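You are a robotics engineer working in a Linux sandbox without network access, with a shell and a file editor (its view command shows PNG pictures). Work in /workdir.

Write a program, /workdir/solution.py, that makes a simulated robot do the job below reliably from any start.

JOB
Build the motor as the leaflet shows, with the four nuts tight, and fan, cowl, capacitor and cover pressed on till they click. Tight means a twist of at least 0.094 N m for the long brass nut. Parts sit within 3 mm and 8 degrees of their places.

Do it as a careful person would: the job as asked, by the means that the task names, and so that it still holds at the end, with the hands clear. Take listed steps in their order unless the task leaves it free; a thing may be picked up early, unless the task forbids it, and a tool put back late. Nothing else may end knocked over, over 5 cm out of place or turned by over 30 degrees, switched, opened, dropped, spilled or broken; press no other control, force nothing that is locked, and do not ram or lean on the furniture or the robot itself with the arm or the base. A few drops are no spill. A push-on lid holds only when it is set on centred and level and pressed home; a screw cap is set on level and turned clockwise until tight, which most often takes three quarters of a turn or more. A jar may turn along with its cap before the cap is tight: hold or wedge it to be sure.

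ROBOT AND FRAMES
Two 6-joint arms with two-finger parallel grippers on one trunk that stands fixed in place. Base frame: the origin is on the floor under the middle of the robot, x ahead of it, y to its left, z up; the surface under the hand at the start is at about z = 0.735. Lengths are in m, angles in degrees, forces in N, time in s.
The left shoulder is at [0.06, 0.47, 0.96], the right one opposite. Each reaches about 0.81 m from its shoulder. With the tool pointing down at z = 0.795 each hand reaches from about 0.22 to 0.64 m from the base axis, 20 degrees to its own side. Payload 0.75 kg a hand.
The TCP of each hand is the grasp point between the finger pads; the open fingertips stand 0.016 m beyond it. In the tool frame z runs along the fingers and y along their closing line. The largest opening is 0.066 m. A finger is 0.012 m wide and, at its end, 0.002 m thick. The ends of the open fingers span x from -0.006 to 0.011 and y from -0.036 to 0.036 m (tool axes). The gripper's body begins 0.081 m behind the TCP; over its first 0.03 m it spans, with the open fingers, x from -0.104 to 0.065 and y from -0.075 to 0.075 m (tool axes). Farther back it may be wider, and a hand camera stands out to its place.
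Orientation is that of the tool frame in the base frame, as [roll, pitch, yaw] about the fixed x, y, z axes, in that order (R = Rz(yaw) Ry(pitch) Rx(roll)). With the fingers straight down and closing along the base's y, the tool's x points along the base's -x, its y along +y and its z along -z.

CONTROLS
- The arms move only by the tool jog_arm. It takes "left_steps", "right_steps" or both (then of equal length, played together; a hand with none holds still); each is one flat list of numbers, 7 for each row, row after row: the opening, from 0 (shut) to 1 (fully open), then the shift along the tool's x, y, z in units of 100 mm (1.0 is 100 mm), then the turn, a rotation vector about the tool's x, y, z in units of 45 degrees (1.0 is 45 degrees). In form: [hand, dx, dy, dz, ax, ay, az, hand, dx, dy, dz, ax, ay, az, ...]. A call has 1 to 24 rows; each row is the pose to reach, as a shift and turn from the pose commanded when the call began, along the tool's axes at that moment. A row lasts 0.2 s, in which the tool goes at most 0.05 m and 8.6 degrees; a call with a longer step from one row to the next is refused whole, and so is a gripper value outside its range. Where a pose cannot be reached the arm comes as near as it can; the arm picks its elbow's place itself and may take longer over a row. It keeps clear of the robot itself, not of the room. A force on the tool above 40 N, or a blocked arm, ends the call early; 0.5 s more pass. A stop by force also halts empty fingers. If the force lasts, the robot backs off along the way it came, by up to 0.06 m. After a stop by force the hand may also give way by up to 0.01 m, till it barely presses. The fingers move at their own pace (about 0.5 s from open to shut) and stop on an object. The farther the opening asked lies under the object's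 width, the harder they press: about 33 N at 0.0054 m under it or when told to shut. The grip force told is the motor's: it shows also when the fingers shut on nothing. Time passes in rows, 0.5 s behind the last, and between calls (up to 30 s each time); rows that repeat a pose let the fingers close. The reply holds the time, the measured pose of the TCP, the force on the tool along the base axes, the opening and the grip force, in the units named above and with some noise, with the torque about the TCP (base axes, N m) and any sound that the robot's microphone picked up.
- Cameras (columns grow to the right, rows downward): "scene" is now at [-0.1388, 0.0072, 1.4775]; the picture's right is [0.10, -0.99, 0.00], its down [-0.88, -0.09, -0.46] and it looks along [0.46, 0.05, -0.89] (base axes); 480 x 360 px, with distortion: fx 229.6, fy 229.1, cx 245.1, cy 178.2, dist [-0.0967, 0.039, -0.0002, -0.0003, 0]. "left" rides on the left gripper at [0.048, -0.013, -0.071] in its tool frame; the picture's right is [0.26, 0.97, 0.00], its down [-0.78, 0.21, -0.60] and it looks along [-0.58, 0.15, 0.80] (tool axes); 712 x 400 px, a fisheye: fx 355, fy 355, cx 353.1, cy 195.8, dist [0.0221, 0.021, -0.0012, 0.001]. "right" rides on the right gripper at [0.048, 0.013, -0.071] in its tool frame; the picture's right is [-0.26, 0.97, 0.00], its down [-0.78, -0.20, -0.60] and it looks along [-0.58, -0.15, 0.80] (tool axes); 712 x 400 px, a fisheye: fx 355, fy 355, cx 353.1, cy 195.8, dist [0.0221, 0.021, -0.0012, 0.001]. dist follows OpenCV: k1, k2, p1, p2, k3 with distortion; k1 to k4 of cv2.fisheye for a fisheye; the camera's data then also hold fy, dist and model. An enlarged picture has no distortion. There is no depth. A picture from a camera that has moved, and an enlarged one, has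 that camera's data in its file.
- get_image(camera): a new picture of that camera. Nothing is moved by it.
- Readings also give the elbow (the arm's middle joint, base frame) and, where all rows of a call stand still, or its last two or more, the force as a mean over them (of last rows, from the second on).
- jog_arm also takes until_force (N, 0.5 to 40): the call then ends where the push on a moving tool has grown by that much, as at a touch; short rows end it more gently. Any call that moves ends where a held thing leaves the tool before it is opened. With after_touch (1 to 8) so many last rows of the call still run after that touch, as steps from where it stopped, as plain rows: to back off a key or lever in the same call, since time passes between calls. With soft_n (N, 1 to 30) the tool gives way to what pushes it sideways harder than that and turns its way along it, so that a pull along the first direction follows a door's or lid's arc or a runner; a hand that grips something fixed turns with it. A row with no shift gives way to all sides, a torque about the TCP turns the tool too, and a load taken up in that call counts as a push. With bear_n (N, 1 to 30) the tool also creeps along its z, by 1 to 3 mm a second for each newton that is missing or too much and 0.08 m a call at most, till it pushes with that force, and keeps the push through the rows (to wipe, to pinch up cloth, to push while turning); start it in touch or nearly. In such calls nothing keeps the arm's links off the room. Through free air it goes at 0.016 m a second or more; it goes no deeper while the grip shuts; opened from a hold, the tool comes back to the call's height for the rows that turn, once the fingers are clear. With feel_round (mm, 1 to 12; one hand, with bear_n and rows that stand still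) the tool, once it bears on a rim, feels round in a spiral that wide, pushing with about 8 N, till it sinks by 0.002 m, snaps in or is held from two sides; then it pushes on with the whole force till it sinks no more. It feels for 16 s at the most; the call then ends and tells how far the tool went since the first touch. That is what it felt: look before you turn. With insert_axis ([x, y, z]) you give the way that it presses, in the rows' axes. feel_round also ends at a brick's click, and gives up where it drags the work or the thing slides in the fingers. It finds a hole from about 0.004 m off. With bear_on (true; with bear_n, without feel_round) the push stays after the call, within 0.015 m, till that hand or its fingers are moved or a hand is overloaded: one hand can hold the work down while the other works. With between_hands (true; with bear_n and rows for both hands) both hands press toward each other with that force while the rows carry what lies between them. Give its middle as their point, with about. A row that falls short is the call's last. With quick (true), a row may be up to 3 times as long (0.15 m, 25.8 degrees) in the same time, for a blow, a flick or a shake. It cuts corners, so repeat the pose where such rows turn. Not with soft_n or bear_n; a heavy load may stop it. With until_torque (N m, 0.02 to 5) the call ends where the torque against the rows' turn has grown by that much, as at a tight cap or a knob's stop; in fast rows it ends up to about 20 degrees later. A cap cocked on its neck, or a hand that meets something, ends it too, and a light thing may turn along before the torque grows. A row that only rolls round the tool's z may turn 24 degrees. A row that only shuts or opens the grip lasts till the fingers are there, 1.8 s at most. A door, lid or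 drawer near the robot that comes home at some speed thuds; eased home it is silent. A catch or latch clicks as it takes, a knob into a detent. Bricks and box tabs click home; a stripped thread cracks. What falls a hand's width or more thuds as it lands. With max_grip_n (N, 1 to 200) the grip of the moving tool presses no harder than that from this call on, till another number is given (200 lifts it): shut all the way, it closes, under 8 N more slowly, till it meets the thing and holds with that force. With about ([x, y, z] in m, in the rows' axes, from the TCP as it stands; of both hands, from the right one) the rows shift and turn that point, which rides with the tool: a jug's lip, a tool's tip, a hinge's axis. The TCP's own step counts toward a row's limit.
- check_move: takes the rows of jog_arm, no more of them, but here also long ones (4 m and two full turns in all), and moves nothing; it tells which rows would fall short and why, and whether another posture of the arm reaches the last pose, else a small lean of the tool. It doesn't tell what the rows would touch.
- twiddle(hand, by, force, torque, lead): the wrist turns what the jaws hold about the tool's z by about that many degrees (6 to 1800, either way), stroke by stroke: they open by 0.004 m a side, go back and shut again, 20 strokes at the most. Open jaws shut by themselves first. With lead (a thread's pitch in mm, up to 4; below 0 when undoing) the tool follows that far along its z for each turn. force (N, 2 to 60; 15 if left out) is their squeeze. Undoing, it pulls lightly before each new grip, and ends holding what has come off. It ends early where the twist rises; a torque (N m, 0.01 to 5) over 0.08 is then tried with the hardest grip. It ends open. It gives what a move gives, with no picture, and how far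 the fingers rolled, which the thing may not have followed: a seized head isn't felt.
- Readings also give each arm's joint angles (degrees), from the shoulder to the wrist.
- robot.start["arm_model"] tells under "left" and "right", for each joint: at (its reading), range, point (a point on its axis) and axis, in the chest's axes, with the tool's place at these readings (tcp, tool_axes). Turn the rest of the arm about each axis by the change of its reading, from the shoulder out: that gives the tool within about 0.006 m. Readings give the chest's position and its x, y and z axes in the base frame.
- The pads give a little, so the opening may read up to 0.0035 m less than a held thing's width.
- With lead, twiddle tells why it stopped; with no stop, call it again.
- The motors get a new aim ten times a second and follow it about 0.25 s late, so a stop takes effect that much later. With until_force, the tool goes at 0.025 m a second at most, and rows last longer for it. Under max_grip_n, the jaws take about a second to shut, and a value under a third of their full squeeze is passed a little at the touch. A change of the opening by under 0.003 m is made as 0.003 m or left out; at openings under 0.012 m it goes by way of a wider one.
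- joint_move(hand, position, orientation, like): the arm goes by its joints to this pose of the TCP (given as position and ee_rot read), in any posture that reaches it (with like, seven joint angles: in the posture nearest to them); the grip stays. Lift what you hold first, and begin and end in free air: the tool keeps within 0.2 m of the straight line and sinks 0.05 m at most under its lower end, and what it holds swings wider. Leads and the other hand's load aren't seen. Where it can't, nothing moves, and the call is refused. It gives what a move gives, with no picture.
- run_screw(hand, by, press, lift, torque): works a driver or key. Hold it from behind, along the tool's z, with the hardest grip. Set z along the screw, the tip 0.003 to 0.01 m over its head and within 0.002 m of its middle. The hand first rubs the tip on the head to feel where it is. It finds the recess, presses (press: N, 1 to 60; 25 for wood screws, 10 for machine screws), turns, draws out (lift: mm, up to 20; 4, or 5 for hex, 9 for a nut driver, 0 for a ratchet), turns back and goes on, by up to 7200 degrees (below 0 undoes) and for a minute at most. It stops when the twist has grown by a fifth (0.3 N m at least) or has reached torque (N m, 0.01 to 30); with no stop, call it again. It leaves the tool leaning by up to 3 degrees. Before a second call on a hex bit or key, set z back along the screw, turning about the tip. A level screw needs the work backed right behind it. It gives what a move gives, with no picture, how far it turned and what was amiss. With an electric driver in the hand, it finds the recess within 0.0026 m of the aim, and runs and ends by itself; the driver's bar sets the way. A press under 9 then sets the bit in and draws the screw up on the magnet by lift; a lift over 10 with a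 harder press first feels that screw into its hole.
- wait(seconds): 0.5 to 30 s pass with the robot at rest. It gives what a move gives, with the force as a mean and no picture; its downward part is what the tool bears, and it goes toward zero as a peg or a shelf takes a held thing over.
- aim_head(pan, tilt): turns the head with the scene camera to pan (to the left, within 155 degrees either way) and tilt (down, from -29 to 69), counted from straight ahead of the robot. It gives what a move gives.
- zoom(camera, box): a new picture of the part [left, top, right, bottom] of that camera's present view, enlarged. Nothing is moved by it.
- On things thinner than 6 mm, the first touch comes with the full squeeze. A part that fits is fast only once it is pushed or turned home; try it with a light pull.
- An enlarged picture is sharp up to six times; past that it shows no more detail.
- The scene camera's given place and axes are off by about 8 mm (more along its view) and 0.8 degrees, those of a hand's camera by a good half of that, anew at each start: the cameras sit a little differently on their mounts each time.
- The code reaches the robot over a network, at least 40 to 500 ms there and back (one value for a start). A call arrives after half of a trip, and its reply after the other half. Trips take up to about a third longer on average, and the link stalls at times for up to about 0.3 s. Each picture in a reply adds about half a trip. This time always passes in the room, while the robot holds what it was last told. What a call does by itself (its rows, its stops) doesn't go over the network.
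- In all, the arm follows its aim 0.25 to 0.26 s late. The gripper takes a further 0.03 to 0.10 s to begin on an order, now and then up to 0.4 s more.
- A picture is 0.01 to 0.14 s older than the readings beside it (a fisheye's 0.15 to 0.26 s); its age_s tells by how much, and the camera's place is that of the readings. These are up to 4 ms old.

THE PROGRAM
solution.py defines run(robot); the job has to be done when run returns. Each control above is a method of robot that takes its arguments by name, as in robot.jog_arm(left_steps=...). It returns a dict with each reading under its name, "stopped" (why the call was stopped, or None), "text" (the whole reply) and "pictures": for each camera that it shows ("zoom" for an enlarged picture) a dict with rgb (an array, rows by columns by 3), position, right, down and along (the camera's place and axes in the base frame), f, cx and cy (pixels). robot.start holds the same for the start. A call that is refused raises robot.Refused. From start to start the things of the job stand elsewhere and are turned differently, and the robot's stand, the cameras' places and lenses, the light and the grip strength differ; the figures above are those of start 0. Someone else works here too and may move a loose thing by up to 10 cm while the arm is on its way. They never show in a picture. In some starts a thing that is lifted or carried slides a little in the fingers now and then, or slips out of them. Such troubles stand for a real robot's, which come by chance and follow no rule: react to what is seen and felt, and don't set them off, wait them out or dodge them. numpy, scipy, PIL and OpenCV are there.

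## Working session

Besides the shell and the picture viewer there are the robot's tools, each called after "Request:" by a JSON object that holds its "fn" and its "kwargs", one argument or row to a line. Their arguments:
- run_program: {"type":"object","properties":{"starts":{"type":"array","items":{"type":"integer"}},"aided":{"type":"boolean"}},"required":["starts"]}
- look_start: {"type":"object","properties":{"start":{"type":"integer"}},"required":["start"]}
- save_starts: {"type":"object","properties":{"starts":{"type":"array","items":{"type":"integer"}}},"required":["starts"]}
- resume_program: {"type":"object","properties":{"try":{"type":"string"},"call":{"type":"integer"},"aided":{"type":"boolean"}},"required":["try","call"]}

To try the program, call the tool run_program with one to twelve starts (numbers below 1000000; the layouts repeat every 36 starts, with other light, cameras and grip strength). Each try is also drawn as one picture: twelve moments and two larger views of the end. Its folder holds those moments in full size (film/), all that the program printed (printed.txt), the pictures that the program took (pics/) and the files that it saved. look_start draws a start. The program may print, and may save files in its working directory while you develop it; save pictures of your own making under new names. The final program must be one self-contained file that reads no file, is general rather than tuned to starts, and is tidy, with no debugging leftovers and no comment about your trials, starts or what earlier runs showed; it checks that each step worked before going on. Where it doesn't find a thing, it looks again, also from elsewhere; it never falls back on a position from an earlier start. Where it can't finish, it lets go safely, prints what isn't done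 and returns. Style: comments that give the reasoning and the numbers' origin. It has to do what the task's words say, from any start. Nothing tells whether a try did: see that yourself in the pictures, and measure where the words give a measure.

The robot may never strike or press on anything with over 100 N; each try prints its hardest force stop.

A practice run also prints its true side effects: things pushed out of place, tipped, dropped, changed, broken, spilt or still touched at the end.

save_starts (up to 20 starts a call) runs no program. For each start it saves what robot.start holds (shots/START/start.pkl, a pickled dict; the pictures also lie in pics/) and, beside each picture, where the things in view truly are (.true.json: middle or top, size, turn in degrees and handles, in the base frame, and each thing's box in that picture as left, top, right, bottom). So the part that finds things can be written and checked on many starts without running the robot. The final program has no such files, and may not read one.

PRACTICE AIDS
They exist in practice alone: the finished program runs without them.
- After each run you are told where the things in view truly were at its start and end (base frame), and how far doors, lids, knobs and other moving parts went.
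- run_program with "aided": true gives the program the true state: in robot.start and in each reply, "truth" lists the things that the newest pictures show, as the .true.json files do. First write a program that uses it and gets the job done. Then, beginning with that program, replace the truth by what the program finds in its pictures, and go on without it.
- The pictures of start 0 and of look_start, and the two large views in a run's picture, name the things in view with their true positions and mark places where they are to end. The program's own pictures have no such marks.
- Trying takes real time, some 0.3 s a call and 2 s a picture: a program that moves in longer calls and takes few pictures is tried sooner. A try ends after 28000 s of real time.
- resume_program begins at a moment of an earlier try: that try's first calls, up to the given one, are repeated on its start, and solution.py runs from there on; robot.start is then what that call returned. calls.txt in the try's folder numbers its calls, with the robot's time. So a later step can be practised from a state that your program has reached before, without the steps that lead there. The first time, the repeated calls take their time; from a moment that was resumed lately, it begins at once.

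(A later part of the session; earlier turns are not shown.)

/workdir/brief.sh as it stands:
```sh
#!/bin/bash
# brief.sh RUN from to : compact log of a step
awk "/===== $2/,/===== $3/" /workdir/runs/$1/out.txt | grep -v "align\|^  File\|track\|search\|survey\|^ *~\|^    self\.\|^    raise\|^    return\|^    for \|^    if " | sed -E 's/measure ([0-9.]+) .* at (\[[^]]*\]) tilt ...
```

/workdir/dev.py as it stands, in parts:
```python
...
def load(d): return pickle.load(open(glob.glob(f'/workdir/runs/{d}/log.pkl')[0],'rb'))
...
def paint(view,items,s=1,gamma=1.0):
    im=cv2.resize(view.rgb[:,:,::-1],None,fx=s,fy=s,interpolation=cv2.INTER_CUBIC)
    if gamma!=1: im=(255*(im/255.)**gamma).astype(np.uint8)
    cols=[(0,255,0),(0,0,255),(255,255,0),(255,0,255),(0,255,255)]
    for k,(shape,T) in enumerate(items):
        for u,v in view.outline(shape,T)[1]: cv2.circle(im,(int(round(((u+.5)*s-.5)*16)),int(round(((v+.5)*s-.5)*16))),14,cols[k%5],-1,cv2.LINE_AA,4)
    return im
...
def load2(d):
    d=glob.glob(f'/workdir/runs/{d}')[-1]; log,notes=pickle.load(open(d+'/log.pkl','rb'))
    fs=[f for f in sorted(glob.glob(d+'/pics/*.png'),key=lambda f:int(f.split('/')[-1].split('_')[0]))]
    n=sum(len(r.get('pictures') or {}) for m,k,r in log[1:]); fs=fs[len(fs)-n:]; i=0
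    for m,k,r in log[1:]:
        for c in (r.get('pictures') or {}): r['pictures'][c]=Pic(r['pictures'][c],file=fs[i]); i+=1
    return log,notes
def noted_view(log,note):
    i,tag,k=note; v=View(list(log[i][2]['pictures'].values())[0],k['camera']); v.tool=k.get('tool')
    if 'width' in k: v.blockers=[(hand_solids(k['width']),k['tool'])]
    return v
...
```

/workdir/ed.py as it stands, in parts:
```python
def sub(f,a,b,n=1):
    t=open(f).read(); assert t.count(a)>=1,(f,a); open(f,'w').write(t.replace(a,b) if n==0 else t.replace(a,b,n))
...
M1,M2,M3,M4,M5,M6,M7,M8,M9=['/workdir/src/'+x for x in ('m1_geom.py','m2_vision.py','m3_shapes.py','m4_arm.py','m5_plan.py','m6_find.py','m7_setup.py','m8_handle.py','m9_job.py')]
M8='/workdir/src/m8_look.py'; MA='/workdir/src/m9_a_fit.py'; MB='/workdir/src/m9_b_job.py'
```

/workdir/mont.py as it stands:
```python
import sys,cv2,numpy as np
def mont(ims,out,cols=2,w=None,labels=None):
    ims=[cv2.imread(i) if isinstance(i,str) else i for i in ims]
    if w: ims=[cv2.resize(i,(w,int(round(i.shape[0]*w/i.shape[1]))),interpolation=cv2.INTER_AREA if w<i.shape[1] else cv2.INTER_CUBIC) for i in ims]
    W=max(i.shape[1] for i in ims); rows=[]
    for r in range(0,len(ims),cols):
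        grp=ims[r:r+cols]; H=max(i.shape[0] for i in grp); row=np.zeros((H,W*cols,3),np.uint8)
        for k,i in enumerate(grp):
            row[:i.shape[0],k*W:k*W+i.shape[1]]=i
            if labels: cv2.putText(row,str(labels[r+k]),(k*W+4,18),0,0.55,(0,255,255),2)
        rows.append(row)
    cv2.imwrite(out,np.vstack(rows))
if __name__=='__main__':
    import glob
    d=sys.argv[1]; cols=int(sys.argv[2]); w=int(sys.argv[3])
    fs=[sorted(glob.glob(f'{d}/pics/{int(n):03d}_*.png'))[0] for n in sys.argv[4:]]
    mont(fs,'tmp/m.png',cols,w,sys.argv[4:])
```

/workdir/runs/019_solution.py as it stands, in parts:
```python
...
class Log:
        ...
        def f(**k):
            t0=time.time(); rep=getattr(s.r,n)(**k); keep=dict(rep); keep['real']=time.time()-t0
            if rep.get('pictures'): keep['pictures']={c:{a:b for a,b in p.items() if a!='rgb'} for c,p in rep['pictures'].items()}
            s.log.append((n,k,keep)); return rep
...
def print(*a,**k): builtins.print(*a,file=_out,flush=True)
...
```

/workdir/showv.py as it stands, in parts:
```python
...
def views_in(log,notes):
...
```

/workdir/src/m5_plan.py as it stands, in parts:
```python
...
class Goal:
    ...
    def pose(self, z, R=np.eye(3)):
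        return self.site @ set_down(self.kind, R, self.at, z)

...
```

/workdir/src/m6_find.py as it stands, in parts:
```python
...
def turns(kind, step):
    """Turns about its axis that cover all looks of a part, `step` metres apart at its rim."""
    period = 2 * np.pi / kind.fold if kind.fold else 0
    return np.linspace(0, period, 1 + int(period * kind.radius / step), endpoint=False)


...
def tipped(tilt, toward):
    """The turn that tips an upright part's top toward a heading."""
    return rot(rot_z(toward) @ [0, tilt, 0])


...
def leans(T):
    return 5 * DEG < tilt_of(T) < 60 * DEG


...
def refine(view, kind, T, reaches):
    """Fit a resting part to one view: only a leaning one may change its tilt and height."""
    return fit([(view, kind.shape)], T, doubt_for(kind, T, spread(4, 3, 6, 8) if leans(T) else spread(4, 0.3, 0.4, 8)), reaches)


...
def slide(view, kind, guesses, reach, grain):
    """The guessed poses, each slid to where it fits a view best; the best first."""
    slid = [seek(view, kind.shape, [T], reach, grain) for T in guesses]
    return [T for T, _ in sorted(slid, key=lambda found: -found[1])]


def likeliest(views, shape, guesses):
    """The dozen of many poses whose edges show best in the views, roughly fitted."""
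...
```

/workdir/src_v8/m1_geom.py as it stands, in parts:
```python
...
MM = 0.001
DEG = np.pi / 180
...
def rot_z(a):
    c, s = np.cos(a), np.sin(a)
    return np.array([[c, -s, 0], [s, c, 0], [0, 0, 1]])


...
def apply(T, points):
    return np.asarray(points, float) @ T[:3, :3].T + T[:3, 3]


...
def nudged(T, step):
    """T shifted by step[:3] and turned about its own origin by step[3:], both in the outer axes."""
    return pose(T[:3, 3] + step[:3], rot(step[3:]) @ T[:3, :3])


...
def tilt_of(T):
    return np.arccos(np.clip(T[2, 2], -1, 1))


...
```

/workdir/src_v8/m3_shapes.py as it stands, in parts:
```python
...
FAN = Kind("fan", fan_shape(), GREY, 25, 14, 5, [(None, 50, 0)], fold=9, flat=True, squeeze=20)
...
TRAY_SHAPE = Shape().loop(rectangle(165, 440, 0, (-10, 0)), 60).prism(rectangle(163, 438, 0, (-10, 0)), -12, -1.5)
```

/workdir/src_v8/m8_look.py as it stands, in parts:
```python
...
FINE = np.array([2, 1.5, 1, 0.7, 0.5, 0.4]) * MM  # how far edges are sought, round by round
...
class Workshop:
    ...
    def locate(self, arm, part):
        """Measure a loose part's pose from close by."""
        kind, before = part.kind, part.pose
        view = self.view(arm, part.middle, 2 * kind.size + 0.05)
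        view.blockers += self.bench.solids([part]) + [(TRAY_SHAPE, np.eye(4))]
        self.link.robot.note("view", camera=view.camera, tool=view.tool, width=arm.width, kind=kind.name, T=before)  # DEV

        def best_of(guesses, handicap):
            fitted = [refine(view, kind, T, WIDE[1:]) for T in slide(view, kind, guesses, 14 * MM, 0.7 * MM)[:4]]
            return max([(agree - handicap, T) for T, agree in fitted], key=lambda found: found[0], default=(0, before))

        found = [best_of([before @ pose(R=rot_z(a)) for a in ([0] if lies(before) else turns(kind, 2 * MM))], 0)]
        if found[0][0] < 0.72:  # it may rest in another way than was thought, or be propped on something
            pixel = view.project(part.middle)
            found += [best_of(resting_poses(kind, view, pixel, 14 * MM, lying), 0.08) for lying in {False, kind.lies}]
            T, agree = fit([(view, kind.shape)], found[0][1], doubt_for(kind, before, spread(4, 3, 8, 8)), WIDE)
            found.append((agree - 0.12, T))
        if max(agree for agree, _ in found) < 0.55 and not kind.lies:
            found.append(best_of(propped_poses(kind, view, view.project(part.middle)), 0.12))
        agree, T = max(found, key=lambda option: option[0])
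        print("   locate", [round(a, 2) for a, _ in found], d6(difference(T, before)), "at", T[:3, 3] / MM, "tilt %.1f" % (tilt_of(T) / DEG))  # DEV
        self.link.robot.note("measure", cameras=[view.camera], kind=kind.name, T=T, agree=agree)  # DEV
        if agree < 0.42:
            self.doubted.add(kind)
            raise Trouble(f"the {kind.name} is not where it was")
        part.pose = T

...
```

```bash
cd /workdir && cat > tmp/x.py <<'E'
from dev import *
from showv import views_in
import time
log,notes=load2('022_start57'); out=views_in(log,notes); ims=[];lab=[]
for i in (1385,1400,1414,1427):
    n,c,T,ag=out[i]; v=noted_view(log,n); v.camera=c; v.blockers.append((TRAY_SHAPE,np.eye(4))); kind=FAN
    t0=time.process_time()
    mid=apply(T,kind.middle)
    guesses=[pose(mid,tipped(tilt*DEG,toward*DEG))@pose(-mid)@T@pose(R=rot_z(spin)) for tilt,toward in [(0,0)]+list(itertools.product((7,14),range(0,360,45))) for spin in turns(kind,3*MM)]
    fits=[refine(v,kind,G,FINE) for G in likeliest([v],kind.shape,guesses)]
    X,a=max(fits,key=lambda f:f[1])
    print(i,'was %.2f'%ag,T[:3,3]/MM,'%.1f'%(tilt_of(T)/DEG),'cpu %.1f'%(time.process_time()-t0),np.array([a for _,a in fits]),X[:3,3]/MM,'%.1f'%(tilt_of(X)/DEG))
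    ims+=[paint(v,[(kind.shape,T)],gamma=.7),paint(v,[(kind.shape,X)],gamma=.7)]; lab+=[f'{i} {ag:.2f}',f'{a:.2f}']
mont(ims,'tmp/m.png',4,400,lab)
E
python3 - < tmp/x.py
```

```text
1385 was 0.42 [156.8   45.87  -0.9 ] 23.8 cpu 0.4 [0.41 0.39 0.41 0.39 0.33 0.41 0.39 0.39 0.38 0.41 0.39 0.39] [157.1   45.73  -1.13] 23.5
1400 was 0.41 [157.4   45.62  -1.87] 24.3 cpu 0.4 [0.39 0.38 0.38 0.39 0.39 0.38 0.41 0.38 0.39 0.38 0.38 0.4 ] [157.39  45.62  -1.86] 24.4
1414 was 0.40 [157.18  45.83  -0.99] 23.6 cpu 0.4 [0.38 0.37 0.39 0.37 0.44 0.4  0.37 0.38 0.38 0.38 0.37 0.37] [156.9   45.98  -0.73] 23.8
1427 was 0.66 [157.06  45.66  -2.42] 26.1 cpu 0.4 [0.66 0.65 0.66 0.65 0.66 0.66 0.66 0.65 0.65 0.65 0.66 0.66] [157.06  45.66  -2.42] 26.1
```

View /workdir/tmp/m.png

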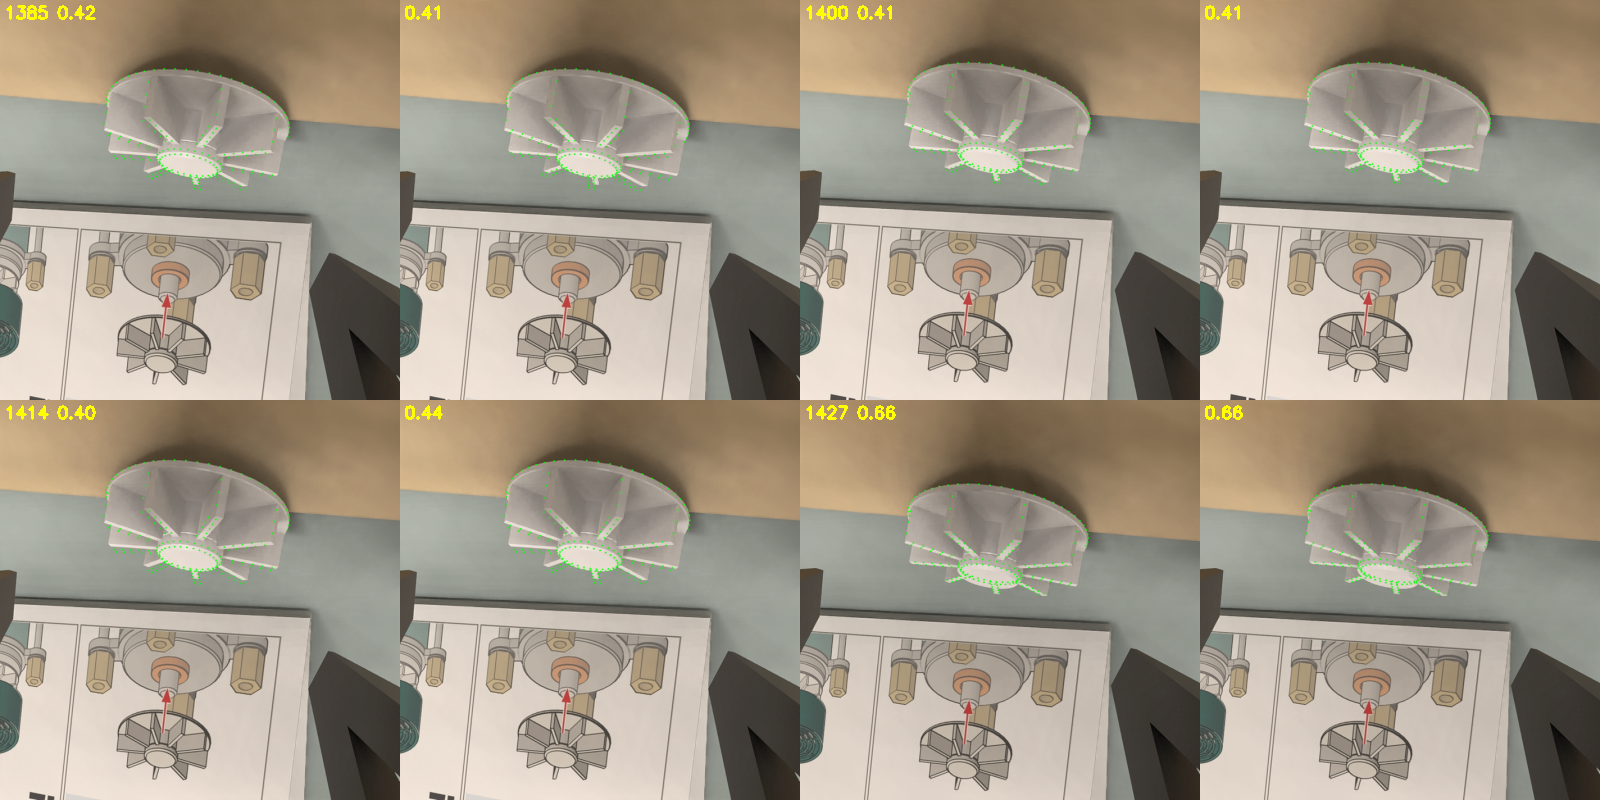

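```bash
cd /workdir && cat > tmp/x.py <<'E'
from dev import *
from showv import views_in
import time
log,notes=load2('022_start57'); out=views_in(log,notes); ims=[];lab=[]
for i in (1385,1400,1414,1427):
    n,c,T,ag=out[i]; v=noted_view(log,n); v.camera=c; v.blockers.append((TRAY_SHAPE,np.eye(4))); kind=FAN
    for tl in (2.5,4):
        t0=time.process_time()
        guesses=[nudged(T,np.r_[0,0,0,rot_z(toward*DEG)@[tl*DEG,0,0]]) for toward in range(0,360,45)]
        fits=[refine(v,kind,G,FINE[2:]) for G in slide(v,kind,guesses,3*MM,0.3*MM)]
        X,a=max(fits,key=lambda f:f[1])
        print(i,tl,'was %.2f'%ag,T[:3,3]/MM,'%.1f'%(tilt_of(T)/DEG),'cpu %.1f'%(time.process_time()-t0),np.array([a for _,a in fits]),X[:3,3]/MM,'%.1f'%(tilt_of(X)/DEG))
E
python3 - < tmp/x.py
```

```text
1385 2.5 was 0.42 [156.8   45.87  -0.9 ] 23.8 cpu 0.1 [0.64 0.34 0.38 0.39 0.4  0.37 0.37 0.37] [156.91  45.68  -2.48] 26.1
1385 4 was 0.42 [156.8   45.87  -0.9 ] 23.8 cpu 0.1 [0.52 0.38 0.6  0.53 0.34 0.34 0.34 0.38] [156.76  45.79  -2.34] 26.2
1400 2.5 was 0.41 [157.4   45.62  -1.87] 24.3 cpu 0.1 [0.65 0.65 0.65 0.62 0.64 0.42 0.38 0.38] [157.24  45.47  -2.68] 26.1
1400 4 was 0.41 [157.4   45.62  -1.87] 24.3 cpu 0.1 [0.65 0.35 0.65 0.64 0.36 0.36 0.34 0.4 ] [157.25  45.47  -2.68] 26.1
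1414 2.5 was 0.40 [157.18  45.83  -0.99] 23.6 cpu 0.1 [0.51 0.4  0.38 0.4  0.35 0.36 0.36 0.39] [157.14  46.28  -2.45] 26.0
1414 4 was 0.40 [157.18  45.83  -0.99] 23.6 cpu 0.1 [0.48 0.39 0.53 0.37 0.36 0.53 0.41 0.36] [157.47  45.74  -1.12] 26.1
1427 2.5 was 0.66 [157.06  45.66  -2.42] 26.1 cpu 0.1 [0.63 0.65 0.38 0.65 0.65 0.65 0.65 0.65] [157.07  45.66  -2.42] 26.1
1427 4 was 0.66 [157.06  45.66  -2.42] 26.1 cpu 0.1 [0.38 0.36 0.36 0.41 0.39 0.65 0.34 0.65] [157.06  45.66  -2.42] 26.1
```

```bash
cd /workdir && cat > tmp/e.py <<'E'
from ed import *
sub(M8,'''        agree, T = max(found, key=lambda option: option[0])
        print("   locate"''','''        agree, T = max(found, key=lambda option: option[0])
        if leans(T) and agree < 0.55:  # a tilt that is a little off can lay each edge on its neighbour
            rocked = [pose(T[:3, 3], tipped(tilt * DEG, toward * DEG) @ T[:3, :3]) for tilt in (2.5, 4) for toward in range(0, 360, 45)]
            fitted = [refine(view, kind, X, FINE[2:]) for X in slide(view, kind, rocked, 3 * MM, 0.3 * MM)]
            agree, T = max([(agree, T)] + [(share - 0.12, X) for X, share in fitted], key=lambda option: option[0])
        print("   locate"''')
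E
PYTHONPATH=. python3 tmp/e.py; ./brief.sh 022_start65 "lower bearing" "top end" 120 | cut -c1-1500 | head -30; sed -n 175,235p src/m4_arm.py
```

```text
===== lower bearing t=188 call 107
plan t=188 bearing left lean 40 head -45 cost 3.8|L [(0.83)] [ 1.0 -0.7 -0.0] at [-123.9 279.2 5.9] tilt 0.1
plan t=211 bearing left lean 40 head -45 cost 3.8|G [ 0.6 -0.5 -0.2] w 24.1 force 33.3|m 0.8 [-122.4 279.4 35.3] 0.5
carry bearing left lean 40 head -45 cost 1.3|m 0.8 [ 0.5 0.6 76.3] 0.2|m 0.7 [ 0.4 -1.1 54.8] 0.2|m 0.7 [ 0.4 0.7 53.1] 0.2|m 0.8 [ 0.0 0.5 48.3] 0.1|! jog_arm {'stopped in row 4 (left hand)': 'the held thing left the tool; the commanded pose is now the measured one'}|m 0.8 [ 0.0 0.4 43.3] 0.4|===== stator t=280 call 154
plan t=280 stator left lean 55 head -90 cost 9.6 drag [-50.4 32.4 0. ]|L [(0.68), (0.6), (0.25), (0.56)] [ 1.7 -0.2 -2.3 ] at [158.1 201.9 -1.8] tilt 21.8
plan t=314 stator left lean 50 head -90 cost 9.7 drag [-78.0 17.7 0. ]|G [-1.1 0.1 -1.1] w 59.7 force 32.3|m 0.6 [ 83.8 215.0 31.7] 19.9
carry stator left lean 50 head -90 cost 5.5|m 0.7 [ 2.4 -4.2 87.1] 2.2|m 0.7 [ 0.0 0.3 49.9] 1.5|sink [-0.7 0.7 44.6] s0.7 F-1.9 1.5 -4.0|sink [-0.4 0.0 42.3] s1.2 F-1.8 3.0 -3.9|sink [-0.2 -0.7 42.1] s1.7 F-3.7 3.9 -1.0|m 0.7 [-0.3 0. 41.8] 0.3|===== rotor t=398 call 199
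plan t=398 rotor left lean 45 head -53 cost 4.3|L [(0.83)] [ 0.9 -0.0 -0.4] at [ 66.4 358.0 -0.6] tilt 0.2
plan t=415 rotor left lean 45 head -53 cost 4.3|G [ 0.5 0.1 -0.7] w 9.2 force 32.9|m 0.7 [ 69.5 353.5 32.0] 1.5
carry rotor left lean 45 head -53 cost 0.9|m 0.7 [ 0.8 -3.2 99.4] 2.0
t=461 something is in the left hand's way|m 0.7 [-1.5 -0.5 83.5] 0.8
carry rotor left lean 45 head -53 cost 0.6|m 0.7 [ 2.2 -3.9 99.3 ] 2.5|m 0.7 [-0.3 -0.8 62.6] 1.6|m 0.6 [ 0.0 -0.8 61.9] 1.4|sink [-1.0 -2.2 55.3] s-0.6 F-0.7 -0.3 -0.6|sink [ 1.2 -3.6 54.5] s5.1 F-0.4 0.3 1.9|sink [ 0.9 -2.0 44.3] s0.9 F1.6 -1.8 -1.0|sink [ 1. -2. 39.1] s0.8 F1.4 -1.7 -0.7|sink [ 1.1 -2.0 33.0] s-0.1 F0.3 -0.9 -0.3|sink [ 1.0 -2.1 26.2] s-0.7 F1.3 -0.3 -0.8|sink [ 0.6 -2.3 19.7] s-0.5 F0.5 -1.1 -1.6|sink [ 0.9 -2.1 18.0] s1.2 F1.3 -1.7 0.0|sink [ 0.9 -2.0 15.2] s0.4 F-0.5 0.8 0.9|m 0.7 [-0.2 -0.5 17.2] 0.1|===== upper bearing t=534 call 279
plan t=534 bearing right lean 25 head 45 cost 0.7|L [(0.87)] [-0.4 0.2 0.1 ] at [-125.4 220.2 6.1 ] tilt 0.1
plan t=550 bearing right lean 25 head 45 cost 0.7|G [-5.4 -3.4 -4.6] w 6.3 force 32.7
t=569 the fingers missed the bearing
plan t=592 bearing right lean 25 head 45 cost 0.9|L [(0.32), (0.2), (0.22), (0.65)] [-0.0 0.0 2.3] at [-129.9 222.9 8.4] tilt 37.0
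plan t=601 bearing right lean 45 head 135 cost 4.0|G [-3.6 -4.1 -3.8] w 0.0 force 25.9
t=619 the fingers missed the bearing
plan t=652 bearing right lean 25 head 45 cost 0.9|L [(0.86)] [-0.0 0.1 0.1] at [-84.4 214.9 0.1] tilt 0.2
plan t=665 bearing right lean 25 head 45 cost 0.9|G [-0.9 0.7 -0.9] w 24.1 force 33.0|m 0.8 [-84.6 214.8 30.1] 0.3
carry bearing right lean 25 head 45 cost 0.0|m 0.7 [ 2.9 -2.6 172.2] 0.8|m 0.8 [-0.4 -0.5 17.2] 0.0|m 0.7 [ -0.5 -1.3 147.3] 0.3|sink [ -0.5 -1.3 142.4] s1.1 F-0.3 -0.4 1.9|sink [ -0.4 -0.9 136.0] s-0.4 F2.1 1.5 2.0|sink [ -0.5 -1.0 131.1] s1.1 F0.7 0.5 1.2|sink [ -0.5 -0.9 125.0] s-0.1 F0.9 0.5 2.0|sink [ -0.6 -0.9 116.8] s-2.2 F-0.2 0.1 1.7|sink [ -0.8 -0.7 112.3] s1.5 F0.5 0.6 0.9|sink [ -0.9 -0.6 107.0] s0.7 F0.6 0.9 1.2|sink [ -0.7 -0.6 103.2] s0.4 F0.0 -0.4 2.6|m 0.7 [ -0.4 -0.7 102.9] 0.5|===== top end shield t=719 call 384|

    def lose_load(self):
        part, self.load = self.load, None
        part.pose = pose((self.tool @ self.held)[:3, 3] * [1, 1, 0])
        raise Trouble(f"the {part.kind.name} has slipped out of the fingers")

    def aims_for(self, path, before=None):
        """Commands that lead each joint by its play in the direction that it is to go."""
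        aims, before = [], self.q if before is None else before
        for q in path:
            self.way = np.where(np.abs(q - before) > 0.008 * DEG, np.sign(q - before), self.way)
            aims.append(q - self.sag(q) + self.PLAY * self.way)
            before = q
        return aims

    def follow(self, path, hold=0):
        """Move along a list of joint angles."""
        aims = self.aims_for(path)
        self.drive(aims + aims[-1:] * hold)

    def posture(self, T):
        """Joint angles for T; a pose just beyond the arm's reach is drawn in a little."""
        inward = unit(self.geometry.shoulder - apply(T, [0, 0, -WRIST_TO_TCP]))
        for nearer in np.arange(0, 13, 2) * MM:
            q = self.geometry.joints(shifted(T, nearer * inward))
            if q is not None and q[2] > 19 * DEG:
                return q
        raise Trouble(f"out of the {self.side} arm's reach")

    def swing(self, q, hold=0):
        """Go to joint angles `q`, slowly at both ends, so that the arm neither flings its load nor overshoots."""
        start = self.q
        poses = [forward(self.side, a) for a in np.linspace(start, q, 6)]
        steps = np.array([difference(a, b) for a, b in zip(poses[1:], poses)])
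        rows = 2 + int(1.3 * max(np.linalg.norm(steps[:, :3], axis=1).sum() / 0.046,
                                 np.linalg.norm(steps[:, 3:], axis=1).sum() / (8.2 * DEG)))
        self.follow([start + (q - start) * share for share in eased(rows)], hold)

    def glide(self, T, step=15 * MM, hold=0):
        """Go to T along a straight line, in rows of about `step` metres."""
        start = self.tool
        way = difference(T, start)
        rows = 1 + int(max(np.linalg.norm(way[:3]) / step, np.linalg.norm(way[3:]) / (5 * DEG)))
        self.follow([self.posture(blend(start, T, share)) for share in eased(rows)], hold)

    def run_along(self, T, way, stations):
        """Pass through T shifted by each of `stations` (mm) along `way`; the first is where the hand is meant to be now."""
        path = [self.posture(shifted(T, self.offset + station * MM * way)) for station in stations]
        # A joint that hardly moves gets little lead, or it would be pulled along.
        self.way = np.tanh((path[-1] - path[0]) / abs(stations[-1] - stations[0]) / (0.006 * DEG))
        self.drive([q - self.sag(q) + self.PLAY * self.way for q in path[1:]])

    def close_in(self, T, point, way=UP, within=0.6 * MM, depth_counts=0.0):
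        """Bring `point` (tool frame) to where it is with the tool at T, coming from the direction `way`.

        Small corrections from rest drown in the joints' friction. So the hand comes on a slight slant that keeps
        every big joint going one way, learns its offset on the first half, and starts over if it ends too far off.
        """
        target = apply(T, point)
        aside = np.cross(UP, unit((target - self.geometry.shoulder) * [1, 1, 0]))
        across = unit(np.cross(aside, way))
```

```bash
cd /workdir && cat > tmp/x.py <<'E'
from dev import *
log,notes=load('022_start65')
for i,t,k in notes:
    if t=='close_in' and 545<log[i][2]['time_s']<625: print(i,round(log[i][2]['time_s']),k['side'],k['attempt'],'first',k['axes']@k['first']/MM,'miss',k['axes']@k['miss']/MM,'off',k['offset']/MM,np.degrees(k['q']).round(),log[i][2][k['side']+'_contact_force'])
import collections
bad=[];n=0
for d in sorted(glob.glob('runs/02[012]_start*')):
    log,notes=load(d.split('/')[-1])
    cs=[(i,k) for i,t,k in notes if t=='close_in']
    for j,(i,k) in enumerate(cs):
        if j+1==len(cs) or cs[j+1][1]['attempt']==0:
            n+=1
            if k['attempt']==3: bad.append((d[5:],round(log[i][2]['time_s']),(k['axes']@k['miss']/MM).round(1).tolist()))
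print(n,len(bad)); print([b for b in bad if np.linalg.norm(b[2])>2.2])
E
python3 - < tmp/x.py
```

```text
288 557 right 0 first [-1.59  2.55  2.53] miss [-1.36 -0.74  1.16] off [-1.17 -0.3  -2.02] [67. 56. 57. -1. 41.  3.] [-2.2, -5.9, 1.2]
291 563 right 1 first [-1.65  0.74  0.52] miss [-0.04  1.52  0.85] off [-1.56  0.5  -2.38] [67. 56. 56. -1. 42.  3.] [-2.8, -6.5, 1.6]
294 568 right 2 first [-0.81 -0.32  0.25] miss [-0.7   0.84  1.19] off [-1.79  0.04 -3.09] [67. 56. 57. -0. 41.  3.] [-1.6, -6.2, 0.9]
320 612 right 0 first [-2.09  1.97  3.59] miss [-0.92  0.34  0.62] off [-1.2   0.38 -2.54] [ 70.  56.  57.  -9.  42. -36.] [-2.5, -5.4, 1.7]
323 618 right 1 first [-0.73  0.35  0.92] miss [0.11 0.11 0.47] off [-1.63  0.55 -2.93] [ 70.  56.  57.  -9.  42. -36.] [-2.7, -7.1, 0.5]
1424 48
[('020_start25', 267, [0.3, 2.7, 6.3]), ('020_start26', 3234, [1.3, 2.2, 1.5]), ('022_start33', 843, [-0.3, -0.7, -2.3]), ('022_start62', 2159, [1.1, -1.1, -2.8]), ('022_start63', 966, [-1.3, 0.5, 2.7]), ('022_start64', 409, [-1.3, 1.2, 1.5]), ('022_start64', 430, [-0.5, 0.4, 2.8]), ('022_start65', 513, [-0.1, 0.7, 2.6])]
```

```bash
cd /workdir && cat > tmp/x.py <<'E'
from dev import *
log,notes=load('022_start65')
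for i in list(range(286,299))+list(range(321,328)):
    m,k,r=log[i]
    if 'right_position' in r: print(i,m,r['time_s'],np.array(r['right_position'])/MM,r['right_ee_rot'],r['right_joint angles'],r['right_contact_force'],r['right_gripper_width'],r['right_finger_force'],r['stopped'],r.get('heard'),len(k.get('right_steps',[]))//7)
E
python3 - < tmp/x.py; python3 showv.py 022_start65 4 400 | tr ' ' '\n' | awk -F: '$1>270 && $1<345' | tr '\n' ' '
```

```text
286 jog_arm 553.1 [316.6 108.2 804. ] [179.2, 25.3, -116.4] [66.2, 51.2, 0.0, 61.7, -0.5, 41.9, 2.6] [-2.2, -5.3, -0.1] 0.038 0.0 None None 3
287 jog_arm 555.0 [315.8 115.5 794.1] [179.2, 25.5, -116.6] [66.6, 53.5, 0.0, 59.3, -0.8, 41.8, 3.3] [-2.0, -6.4, 1.2] 0.038 0.0 None None 5
288 jog_arm 557.2 [315.5 119.6 778.8] [179.1, 25.3, -116.4] [66.7, 56.0, 0.0, 57.3, -0.6, 41.5, 3.2] [-2.2, -5.9, 1.2] 0.038 0.0 None None 7
289 jog_arm 558.6 [313.4 109.  798.3] [179.3, 25.0, -116.2] [66.5, 51.8, 0.0, 61.6, -0.6, 41.7, 2.9] [2.3, 5.6, -2.3] 0.038 0.1 None None 3
290 jog_arm 560.5 [315.6 114.8 791.5] [179.1, 25.3, -116.4] [66.5, 53.7, 0.0, 59.4, -0.5, 41.7, 2.9] [-1.8, -5.5, 0.4] 0.038 0.1 None None 5
291 jog_arm 562.6 [315.2 122.1 779.5] [179.0, 25.3, -116.5] [66.8, 56.4, 0.0, 56.3, -0.5, 42.0, 3.3] [-2.8, -6.5, 1.6] 0.038 0.0 None None 7
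292 jog_arm 564.1 [314.  109.6 798.1] [178.9, 25.3, -116.5] [66.4, 51.8, 0.0, 61.7, -0.2, 41.2, 2.8] [3.6, 6.3, -1.4] 0.038 0.1 None None 3
293 jog_arm 565.9 [314.5 114.3 790.8] [178.9, 25.4, -116.6] [66.6, 53.5, 0.0, 60.0, -0.4, 41.2, 3.1] [-3.6, -5.7, 0.8] 0.038 0.1 None None 5
294 jog_arm 568.1 [315.5 121.1 779.5] [178.9, 25.4, -116.5] [66.7, 56.2, 0.0, 56.9, -0.3, 41.5, 3.1] [-1.6, -6.2, 0.9] 0.038 0.0 None None 7
295 jog_arm 569.3 [319.2 123.  783.8] [178.9, 26.1, -116.7] [66.5, 56.1, 0.0, 56.4, -0.5, 41.5, 3.2] [-0.3, -4.8, 3.8] 0.0063 32.7 None None 1
296 jog_arm 570.5 [314.4 125.2 782.7] [179.0, 26.0, -116.2] [67.0, 56.2, 0.0, 56.4, -0.5, 41.4, 3.2] [-0.4, 0.1, 1.7] 0.0122 0.1 None None 1
297 wait 571.8 [314.4 125.  782.4] [179.0, 26.0, -116.1] [67.0, 56.2, 0.0, 56.4, -0.6, 41.4, 3.2] [1.1, 1.2, 1.7] 0.0122 0.2 None None 0
298 jog_arm 573.3 [315.6 125.1 803.2] [179.3, 26.0, -116.0] [67.0, 54.3, 0.0, 56.0, -0.9, 43.8, 3.3] [0.6, 0.9, -2.0] 0.0122 0.1 None None 3
321 jog_arm 613.9 [291.5 119.  798.4] [-158.1, 13.8, -65.8] [70.7, 52.1, 0.0, 61.2, -10.1, 42.3, -34.8] [2.5, 6.3, -2.7] 0.038 0.0 None None 3
322 jog_arm 615.8 [296.8 121.8 792.1] [-158.1, 14.1, -65.7] [70.2, 53.6, 0.0, 59.5, -9.5, 42.1, -35.7] [-2.9, -5.4, 0.8] 0.038 0.0 None None 5
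323 jog_arm 618.0 [300.7 126.6 778.9] [-158.1, 14.2, -65.7] [70.0, 56.3, 0.0, 56.9, -9.4, 42.0, -36.0] [-2.7, -7.1, 0.5] 0.038 0.0 None None 7
324 jog_arm 619.2 [302.1 130.2 783.4] [-157.5, 14.6, -65.6] [70.0, 56.5, 0.0, 55.8, -9.5, 42.2, -36.0] [-0.5, 0.5, 1.6] 0.0 25.9 None None 1
325 jog_arm 620.4 [303.1 130.  782.8] [-157.4, 14.4, -65.7] [70.0, 56.5, 0.0, 55.8, -9.8, 42.2, -35.7] [-0.6, -1.0, 0.1] 0.0059 0.0 None None 1
326 wait 621.7 [303.1 129.8 782.5] [-157.4, 14.4, -65.7] [70.0, 56.6, 0.0, 55.9, -9.8, 42.2, -35.7] [0.0, -1.7, 2.1] 0.0059 0.1 None None 0
327 jog_arm 623.2 [306.4 129.1 802.3] [-157.2, 14.5, -65.7] [69.7, 54.6, 0.0, 55.9, -9.5, 43.9, -36.3] [1.7, 1.5, -1.7] 0.0059 0.0 None None 3
277:rot 278:rot 284:bea 311:nut 315:bea 340:nut 343:bea 
```

```bash
cd /workdir && python3 showv.py 022_start65 3 520 284 315 343; sed -n '/^def fixtures/,/return/p;/^NESTS/,/^$/p;/^FIXTURES/,/^$/p' src/m3_shapes.py; tail -32 src/m3_shapes.py
```

```text
NESTS = [(SPRING, (-125, 160, 8)), (BEARING, (-125, 220, 6)), (BEARING, (-125, 280, 6)), (SLINGER, (85, 280, 6))]
NESTS += [(WASHER, (-130, -150 - 48 * k, 8)) for k in range(4)]
ROTOR_STAND = (-26, 277)

def fixtures():
    shape = Shape().tube(5.4, 19, 0, 34.6, ROTOR_STAND)
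    for kind, (x, y, z) in NESTS:
        if kind in (SPRING, WASHER):
            shape.prism(rectangle(kind.radius / MM + 6, 0.42 * kind.radius / MM, 0, (x, y)), 0, z)
        else:
            shape.tube(0, 6, 0, z, (x, y))
    for y in (435, -435):  # handles
        shape.prism(rectangle(72, 10, 0, (-10, y)), 0, 40)
    return shape
FIXTURES = fixtures()
# The tray's solid ends a little under its top, so that it hides nothing that lies on it.
TRAY_SHAPE = Shape().loop(rectangle(165, 440, 0, (-10, 0)), 60).prism(rectangle(163, 438, 0, (-10, 0)), -12, -1.5)

class Part:
    def __init__(self, kind, T):
        self.kind, self.pose, self.fitted = kind, T, False

    @property
    def middle(self):
        return apply(self.pose, self.kind.middle)


# The kit's tray, 12 mm thick, with its holders at fixed places about the motor (mm).
TRAY, TABLE, TABLE_FRONT, LEAFLET = ((-175, -440), (155, 440)), -12 * MM, -230 * MM, 218 * MM
NESTS = [(SPRING, (-125, 160, 8)), (BEARING, (-125, 220, 6)), (BEARING, (-125, 280, 6)), (SLINGER, (85, 280, 6))]
NESTS += [(WASHER, (-130, -150 - 48 * k, 8)) for k in range(4)]
ROTOR_STAND = (-26, 277)


def fixtures():
    shape = Shape().tube(5.4, 19, 0, 34.6, ROTOR_STAND)
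    for kind, (x, y, z) in NESTS:
        if kind in (SPRING, WASHER):
            shape.prism(rectangle(kind.radius / MM + 6, 0.42 * kind.radius / MM, 0, (x, y)), 0, z)
        else:
            shape.tube(0, 6, 0, z, (x, y))
    for y in (435, -435):  # handles
        shape.prism(rectangle(72, 10, 0, (-10, y)), 0, 40)
    return shape


FIXTURES = fixtures()
# The tray's solid ends a little under its top, so that it hides nothing that lies on it.
TRAY_SHAPE = Shape().loop(rectangle(165, 440, 0, (-10, 0)), 60).prism(rectangle(163, 438, 0, (-10, 0)), -12, -1.5)
```

View /workdir/tmp/m.png

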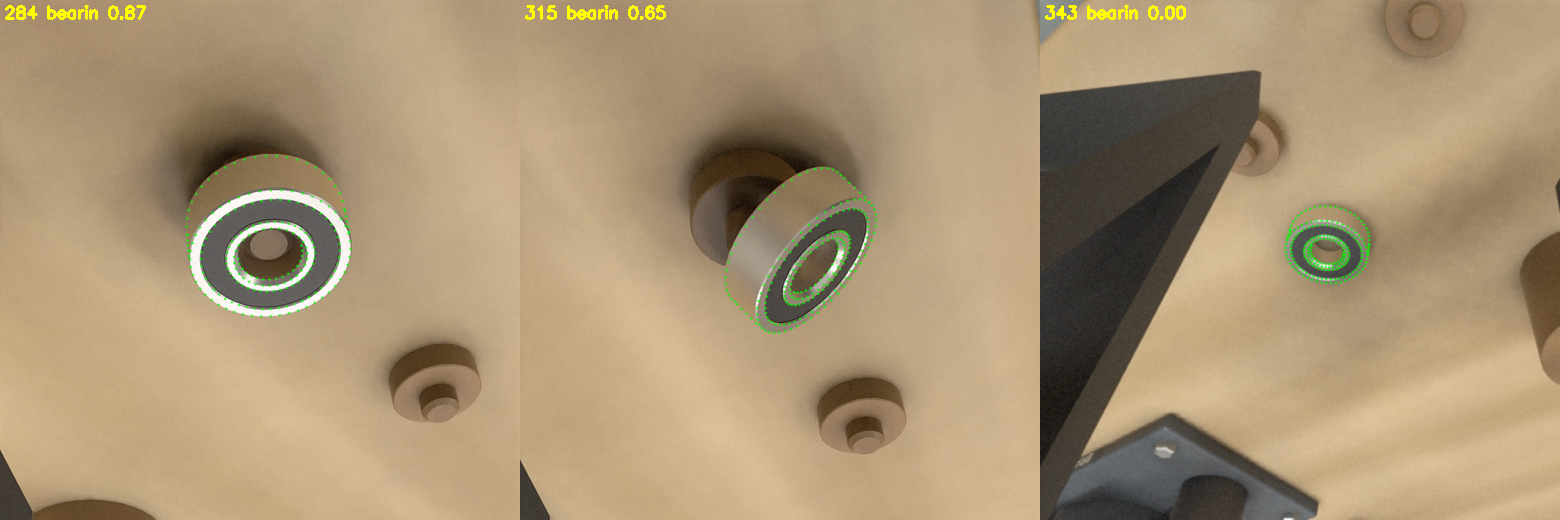

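```bash
cd /workdir && cat > tmp/x.py <<'E'
from dev import *
import re,collections
R=collections.defaultdict(list)
for d in sorted(glob.glob('runs/02[012]_start*')):
    kind=None
    for l in open(d+'/out.txt'):
        s=l.strip()
        if s.startswith('plan t='): kind=s.split()[2]
        m=re.match(r'grip \[([^]]*)\].*width ([0-9.]+)',s)
        if m: R[kind].append([*map(float,m.group(1).split()),float(m.group(2))])
for k,v in R.items():
    v=np.array(v); print(k,len(v),'z pct',np.percentile(v[:,2],[0,5,25,50,75,95,100]),'x',np.percentile(v[:,0],[0,5,50,95,100]),'w',np.percentile(v[:,3],[0,5,50,100]))
print(np.array(sorted(R['bearing'],key=lambda r:r[2])[:8]))
E
python3 - < tmp/x.py
```

```text
wave 24 z pct [-0.93 -0.61 -0.12  0.46  1.27  1.93  2.48] x [-1.53 -1.39 -0.44  0.43  1.34] w [24.  24.1 24.3 25.2]
bearing 52 z pct [-4.68 -1.37 -0.82 -0.43 -0.08  0.48  0.81] x [-5.47 -1.16 -0.21  0.69  0.82] w [ 0.   23.86 24.1  24.8 ]
stator 28 z pct [-1.96 -1.76 -1.11 -0.9  -0.64 -0.15  0.05] x [-1.38 -1.26 -0.32  0.46  0.53] w [59.1  59.14 59.55 59.8 ]
rotor 24 z pct [-1.31 -1.1  -0.9  -0.63 -0.29  0.13  0.49] x [-1.58 -0.68 -0.13  0.51  1.01] w [9.2  9.2  9.35 9.5 ]
top 29 z pct [-1.38 -1.22 -0.78 -0.44 -0.19  0.22  1.45] x [-2.45 -2.31 -0.86  0.69  1.56] w [51.8 51.9 52.2 52.4]
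washer 95 z pct [-1.7  -1.01 -0.42  0.29  0.82  1.47  1.95] x [-2.85 -2.41 -0.96  1.89  2.95] w [13.2 13.4 14.3 14.5]
nut 95 z pct [-1.96 -1.35 -0.9  -0.5  -0.13  0.53  1.69] x [-2.77 -1.86 -0.53  0.78  1.48] w [ 0.  12.  12.2 21.2]
slinger 26 z pct [-1.39 -1.23 -0.9  -0.32  0.75  1.66  2.03] x [-2.99 -2.29 -0.56  0.95  1.34] w [18.7  18.73 19.   19.2 ]
fan 25 z pct [-1.71 -1.61 -1.1  -0.6  -0.42  0.4   0.64] x [-2.1  -2.01 -0.6   1.48  3.09] w [47.5 47.6 48.2 49.2]
cowl 26 z pct [-1.82 -1.62 -1.27 -0.79 -0.25  0.25  0.77] x [-2.21 -1.94 -0.95  0.65  0.83] w [58.5  58.62 58.9  59.2 ]
cover 27 z pct [-2.41 -1.35 -0.9  -0.5   0.18  0.57  0.68] x [-1.94 -1.82 -0.8   0.37  1.12] w [36.9  37.33 49.1  49.2 ]
capacitor 35 z pct [-1.42 -1.02 -0.38  0.05  0.42  0.72  1.59] x [-1.56 -1.09  0.1   1.7   2.62] w [23.5  23.57 23.7  23.8 ]
[[-5.47 -3.41 -4.68  6.3 ]
 [-3.6  -4.12 -3.81  0.  ]
 [-0.26 -0.49 -1.44 23.8 ]
 [-0.72 -0.5  -1.32 24.7 ]
 [-0.25  0.97 -1.31 24.  ]
 [-0.06  0.13 -1.27 24.  ]
 [-0.83 -0.55 -1.15 24.  ]
 [ 0.23  0.01 -1.06 24.1 ]]
```

```bash
cd /workdir && for r in $(ls runs | cut -c1-3 | sort -u); do echo -n "$r n=$(ls -d runs/${r}_* | wc -l): "; grep -h "^calls" runs/${r}_*/printed.txt 2>/dev/null | awk '{printf "%s/%s ", $2,$4}'; echo; done | tail -14; ls runs/022_start33; head -5 runs/022_start33/calls.txt | cut -c1-200; ls runs/022_start33/pics | head -4
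```

```text
008 n=2: 183/277 135/183 
009 n=2: 91/106 43/51 
010 n=2: 321/775 204/425 
011 n=1: 84/136 
012 n=3: 155/139 155/182 155/145 
013 n=2: 79/118 79/131 
014 n=4: 75/157 482/1388 76/138 250/554 
015 n=3: 60/144 60/118 60/120 
016 n=7: 356/1073 288/712 635/2437 576/2191 607/2138 104/285 523/1589 
017 n=12: 76/212 76/165 76/172 76/179 76/173 76/173 76/184 76/176 76/183 76/162 76/173 76/182 
018 n=13: 907/2310 1029/2268 1178/2694 897/2150 1135/2439 963/2351 1153/2661 191/445 1116/2647 1139/2663 926/2505 1026/2264 
019 n=13: 1594/5339 900/3711 723/2405 806/2358 1681/6596 2015/6522 1306/4383 1873/5140 1553/5644 394/1456 1424/4937 1897/6632 
020 n=12: 1452/5866 1363/6294 1533/7111 1477/6442 1535/7807 1546/6316 1719/7350 1468/6428 1368/7036 1860/8229 1589/6859 1527/6361 
022 n=12: 1829/8380 1582/7396 1573/7812 1650/7951 1539/8269 1704/7814 1696/7961 1444/7129 1608/7732 1652/8018 1608/8234 1675/7367 
calls.txt
film
film.png
log.pkl
out.txt
pics
printed.txt
solution.py
1 1.8 s joint_move
2 3.9 s joint_move
3 5.2 s aim_head
4 6.3 s wait
5 6.4 s get_image
000_left.json
000_left.png
000_right.json
000_right.png
```

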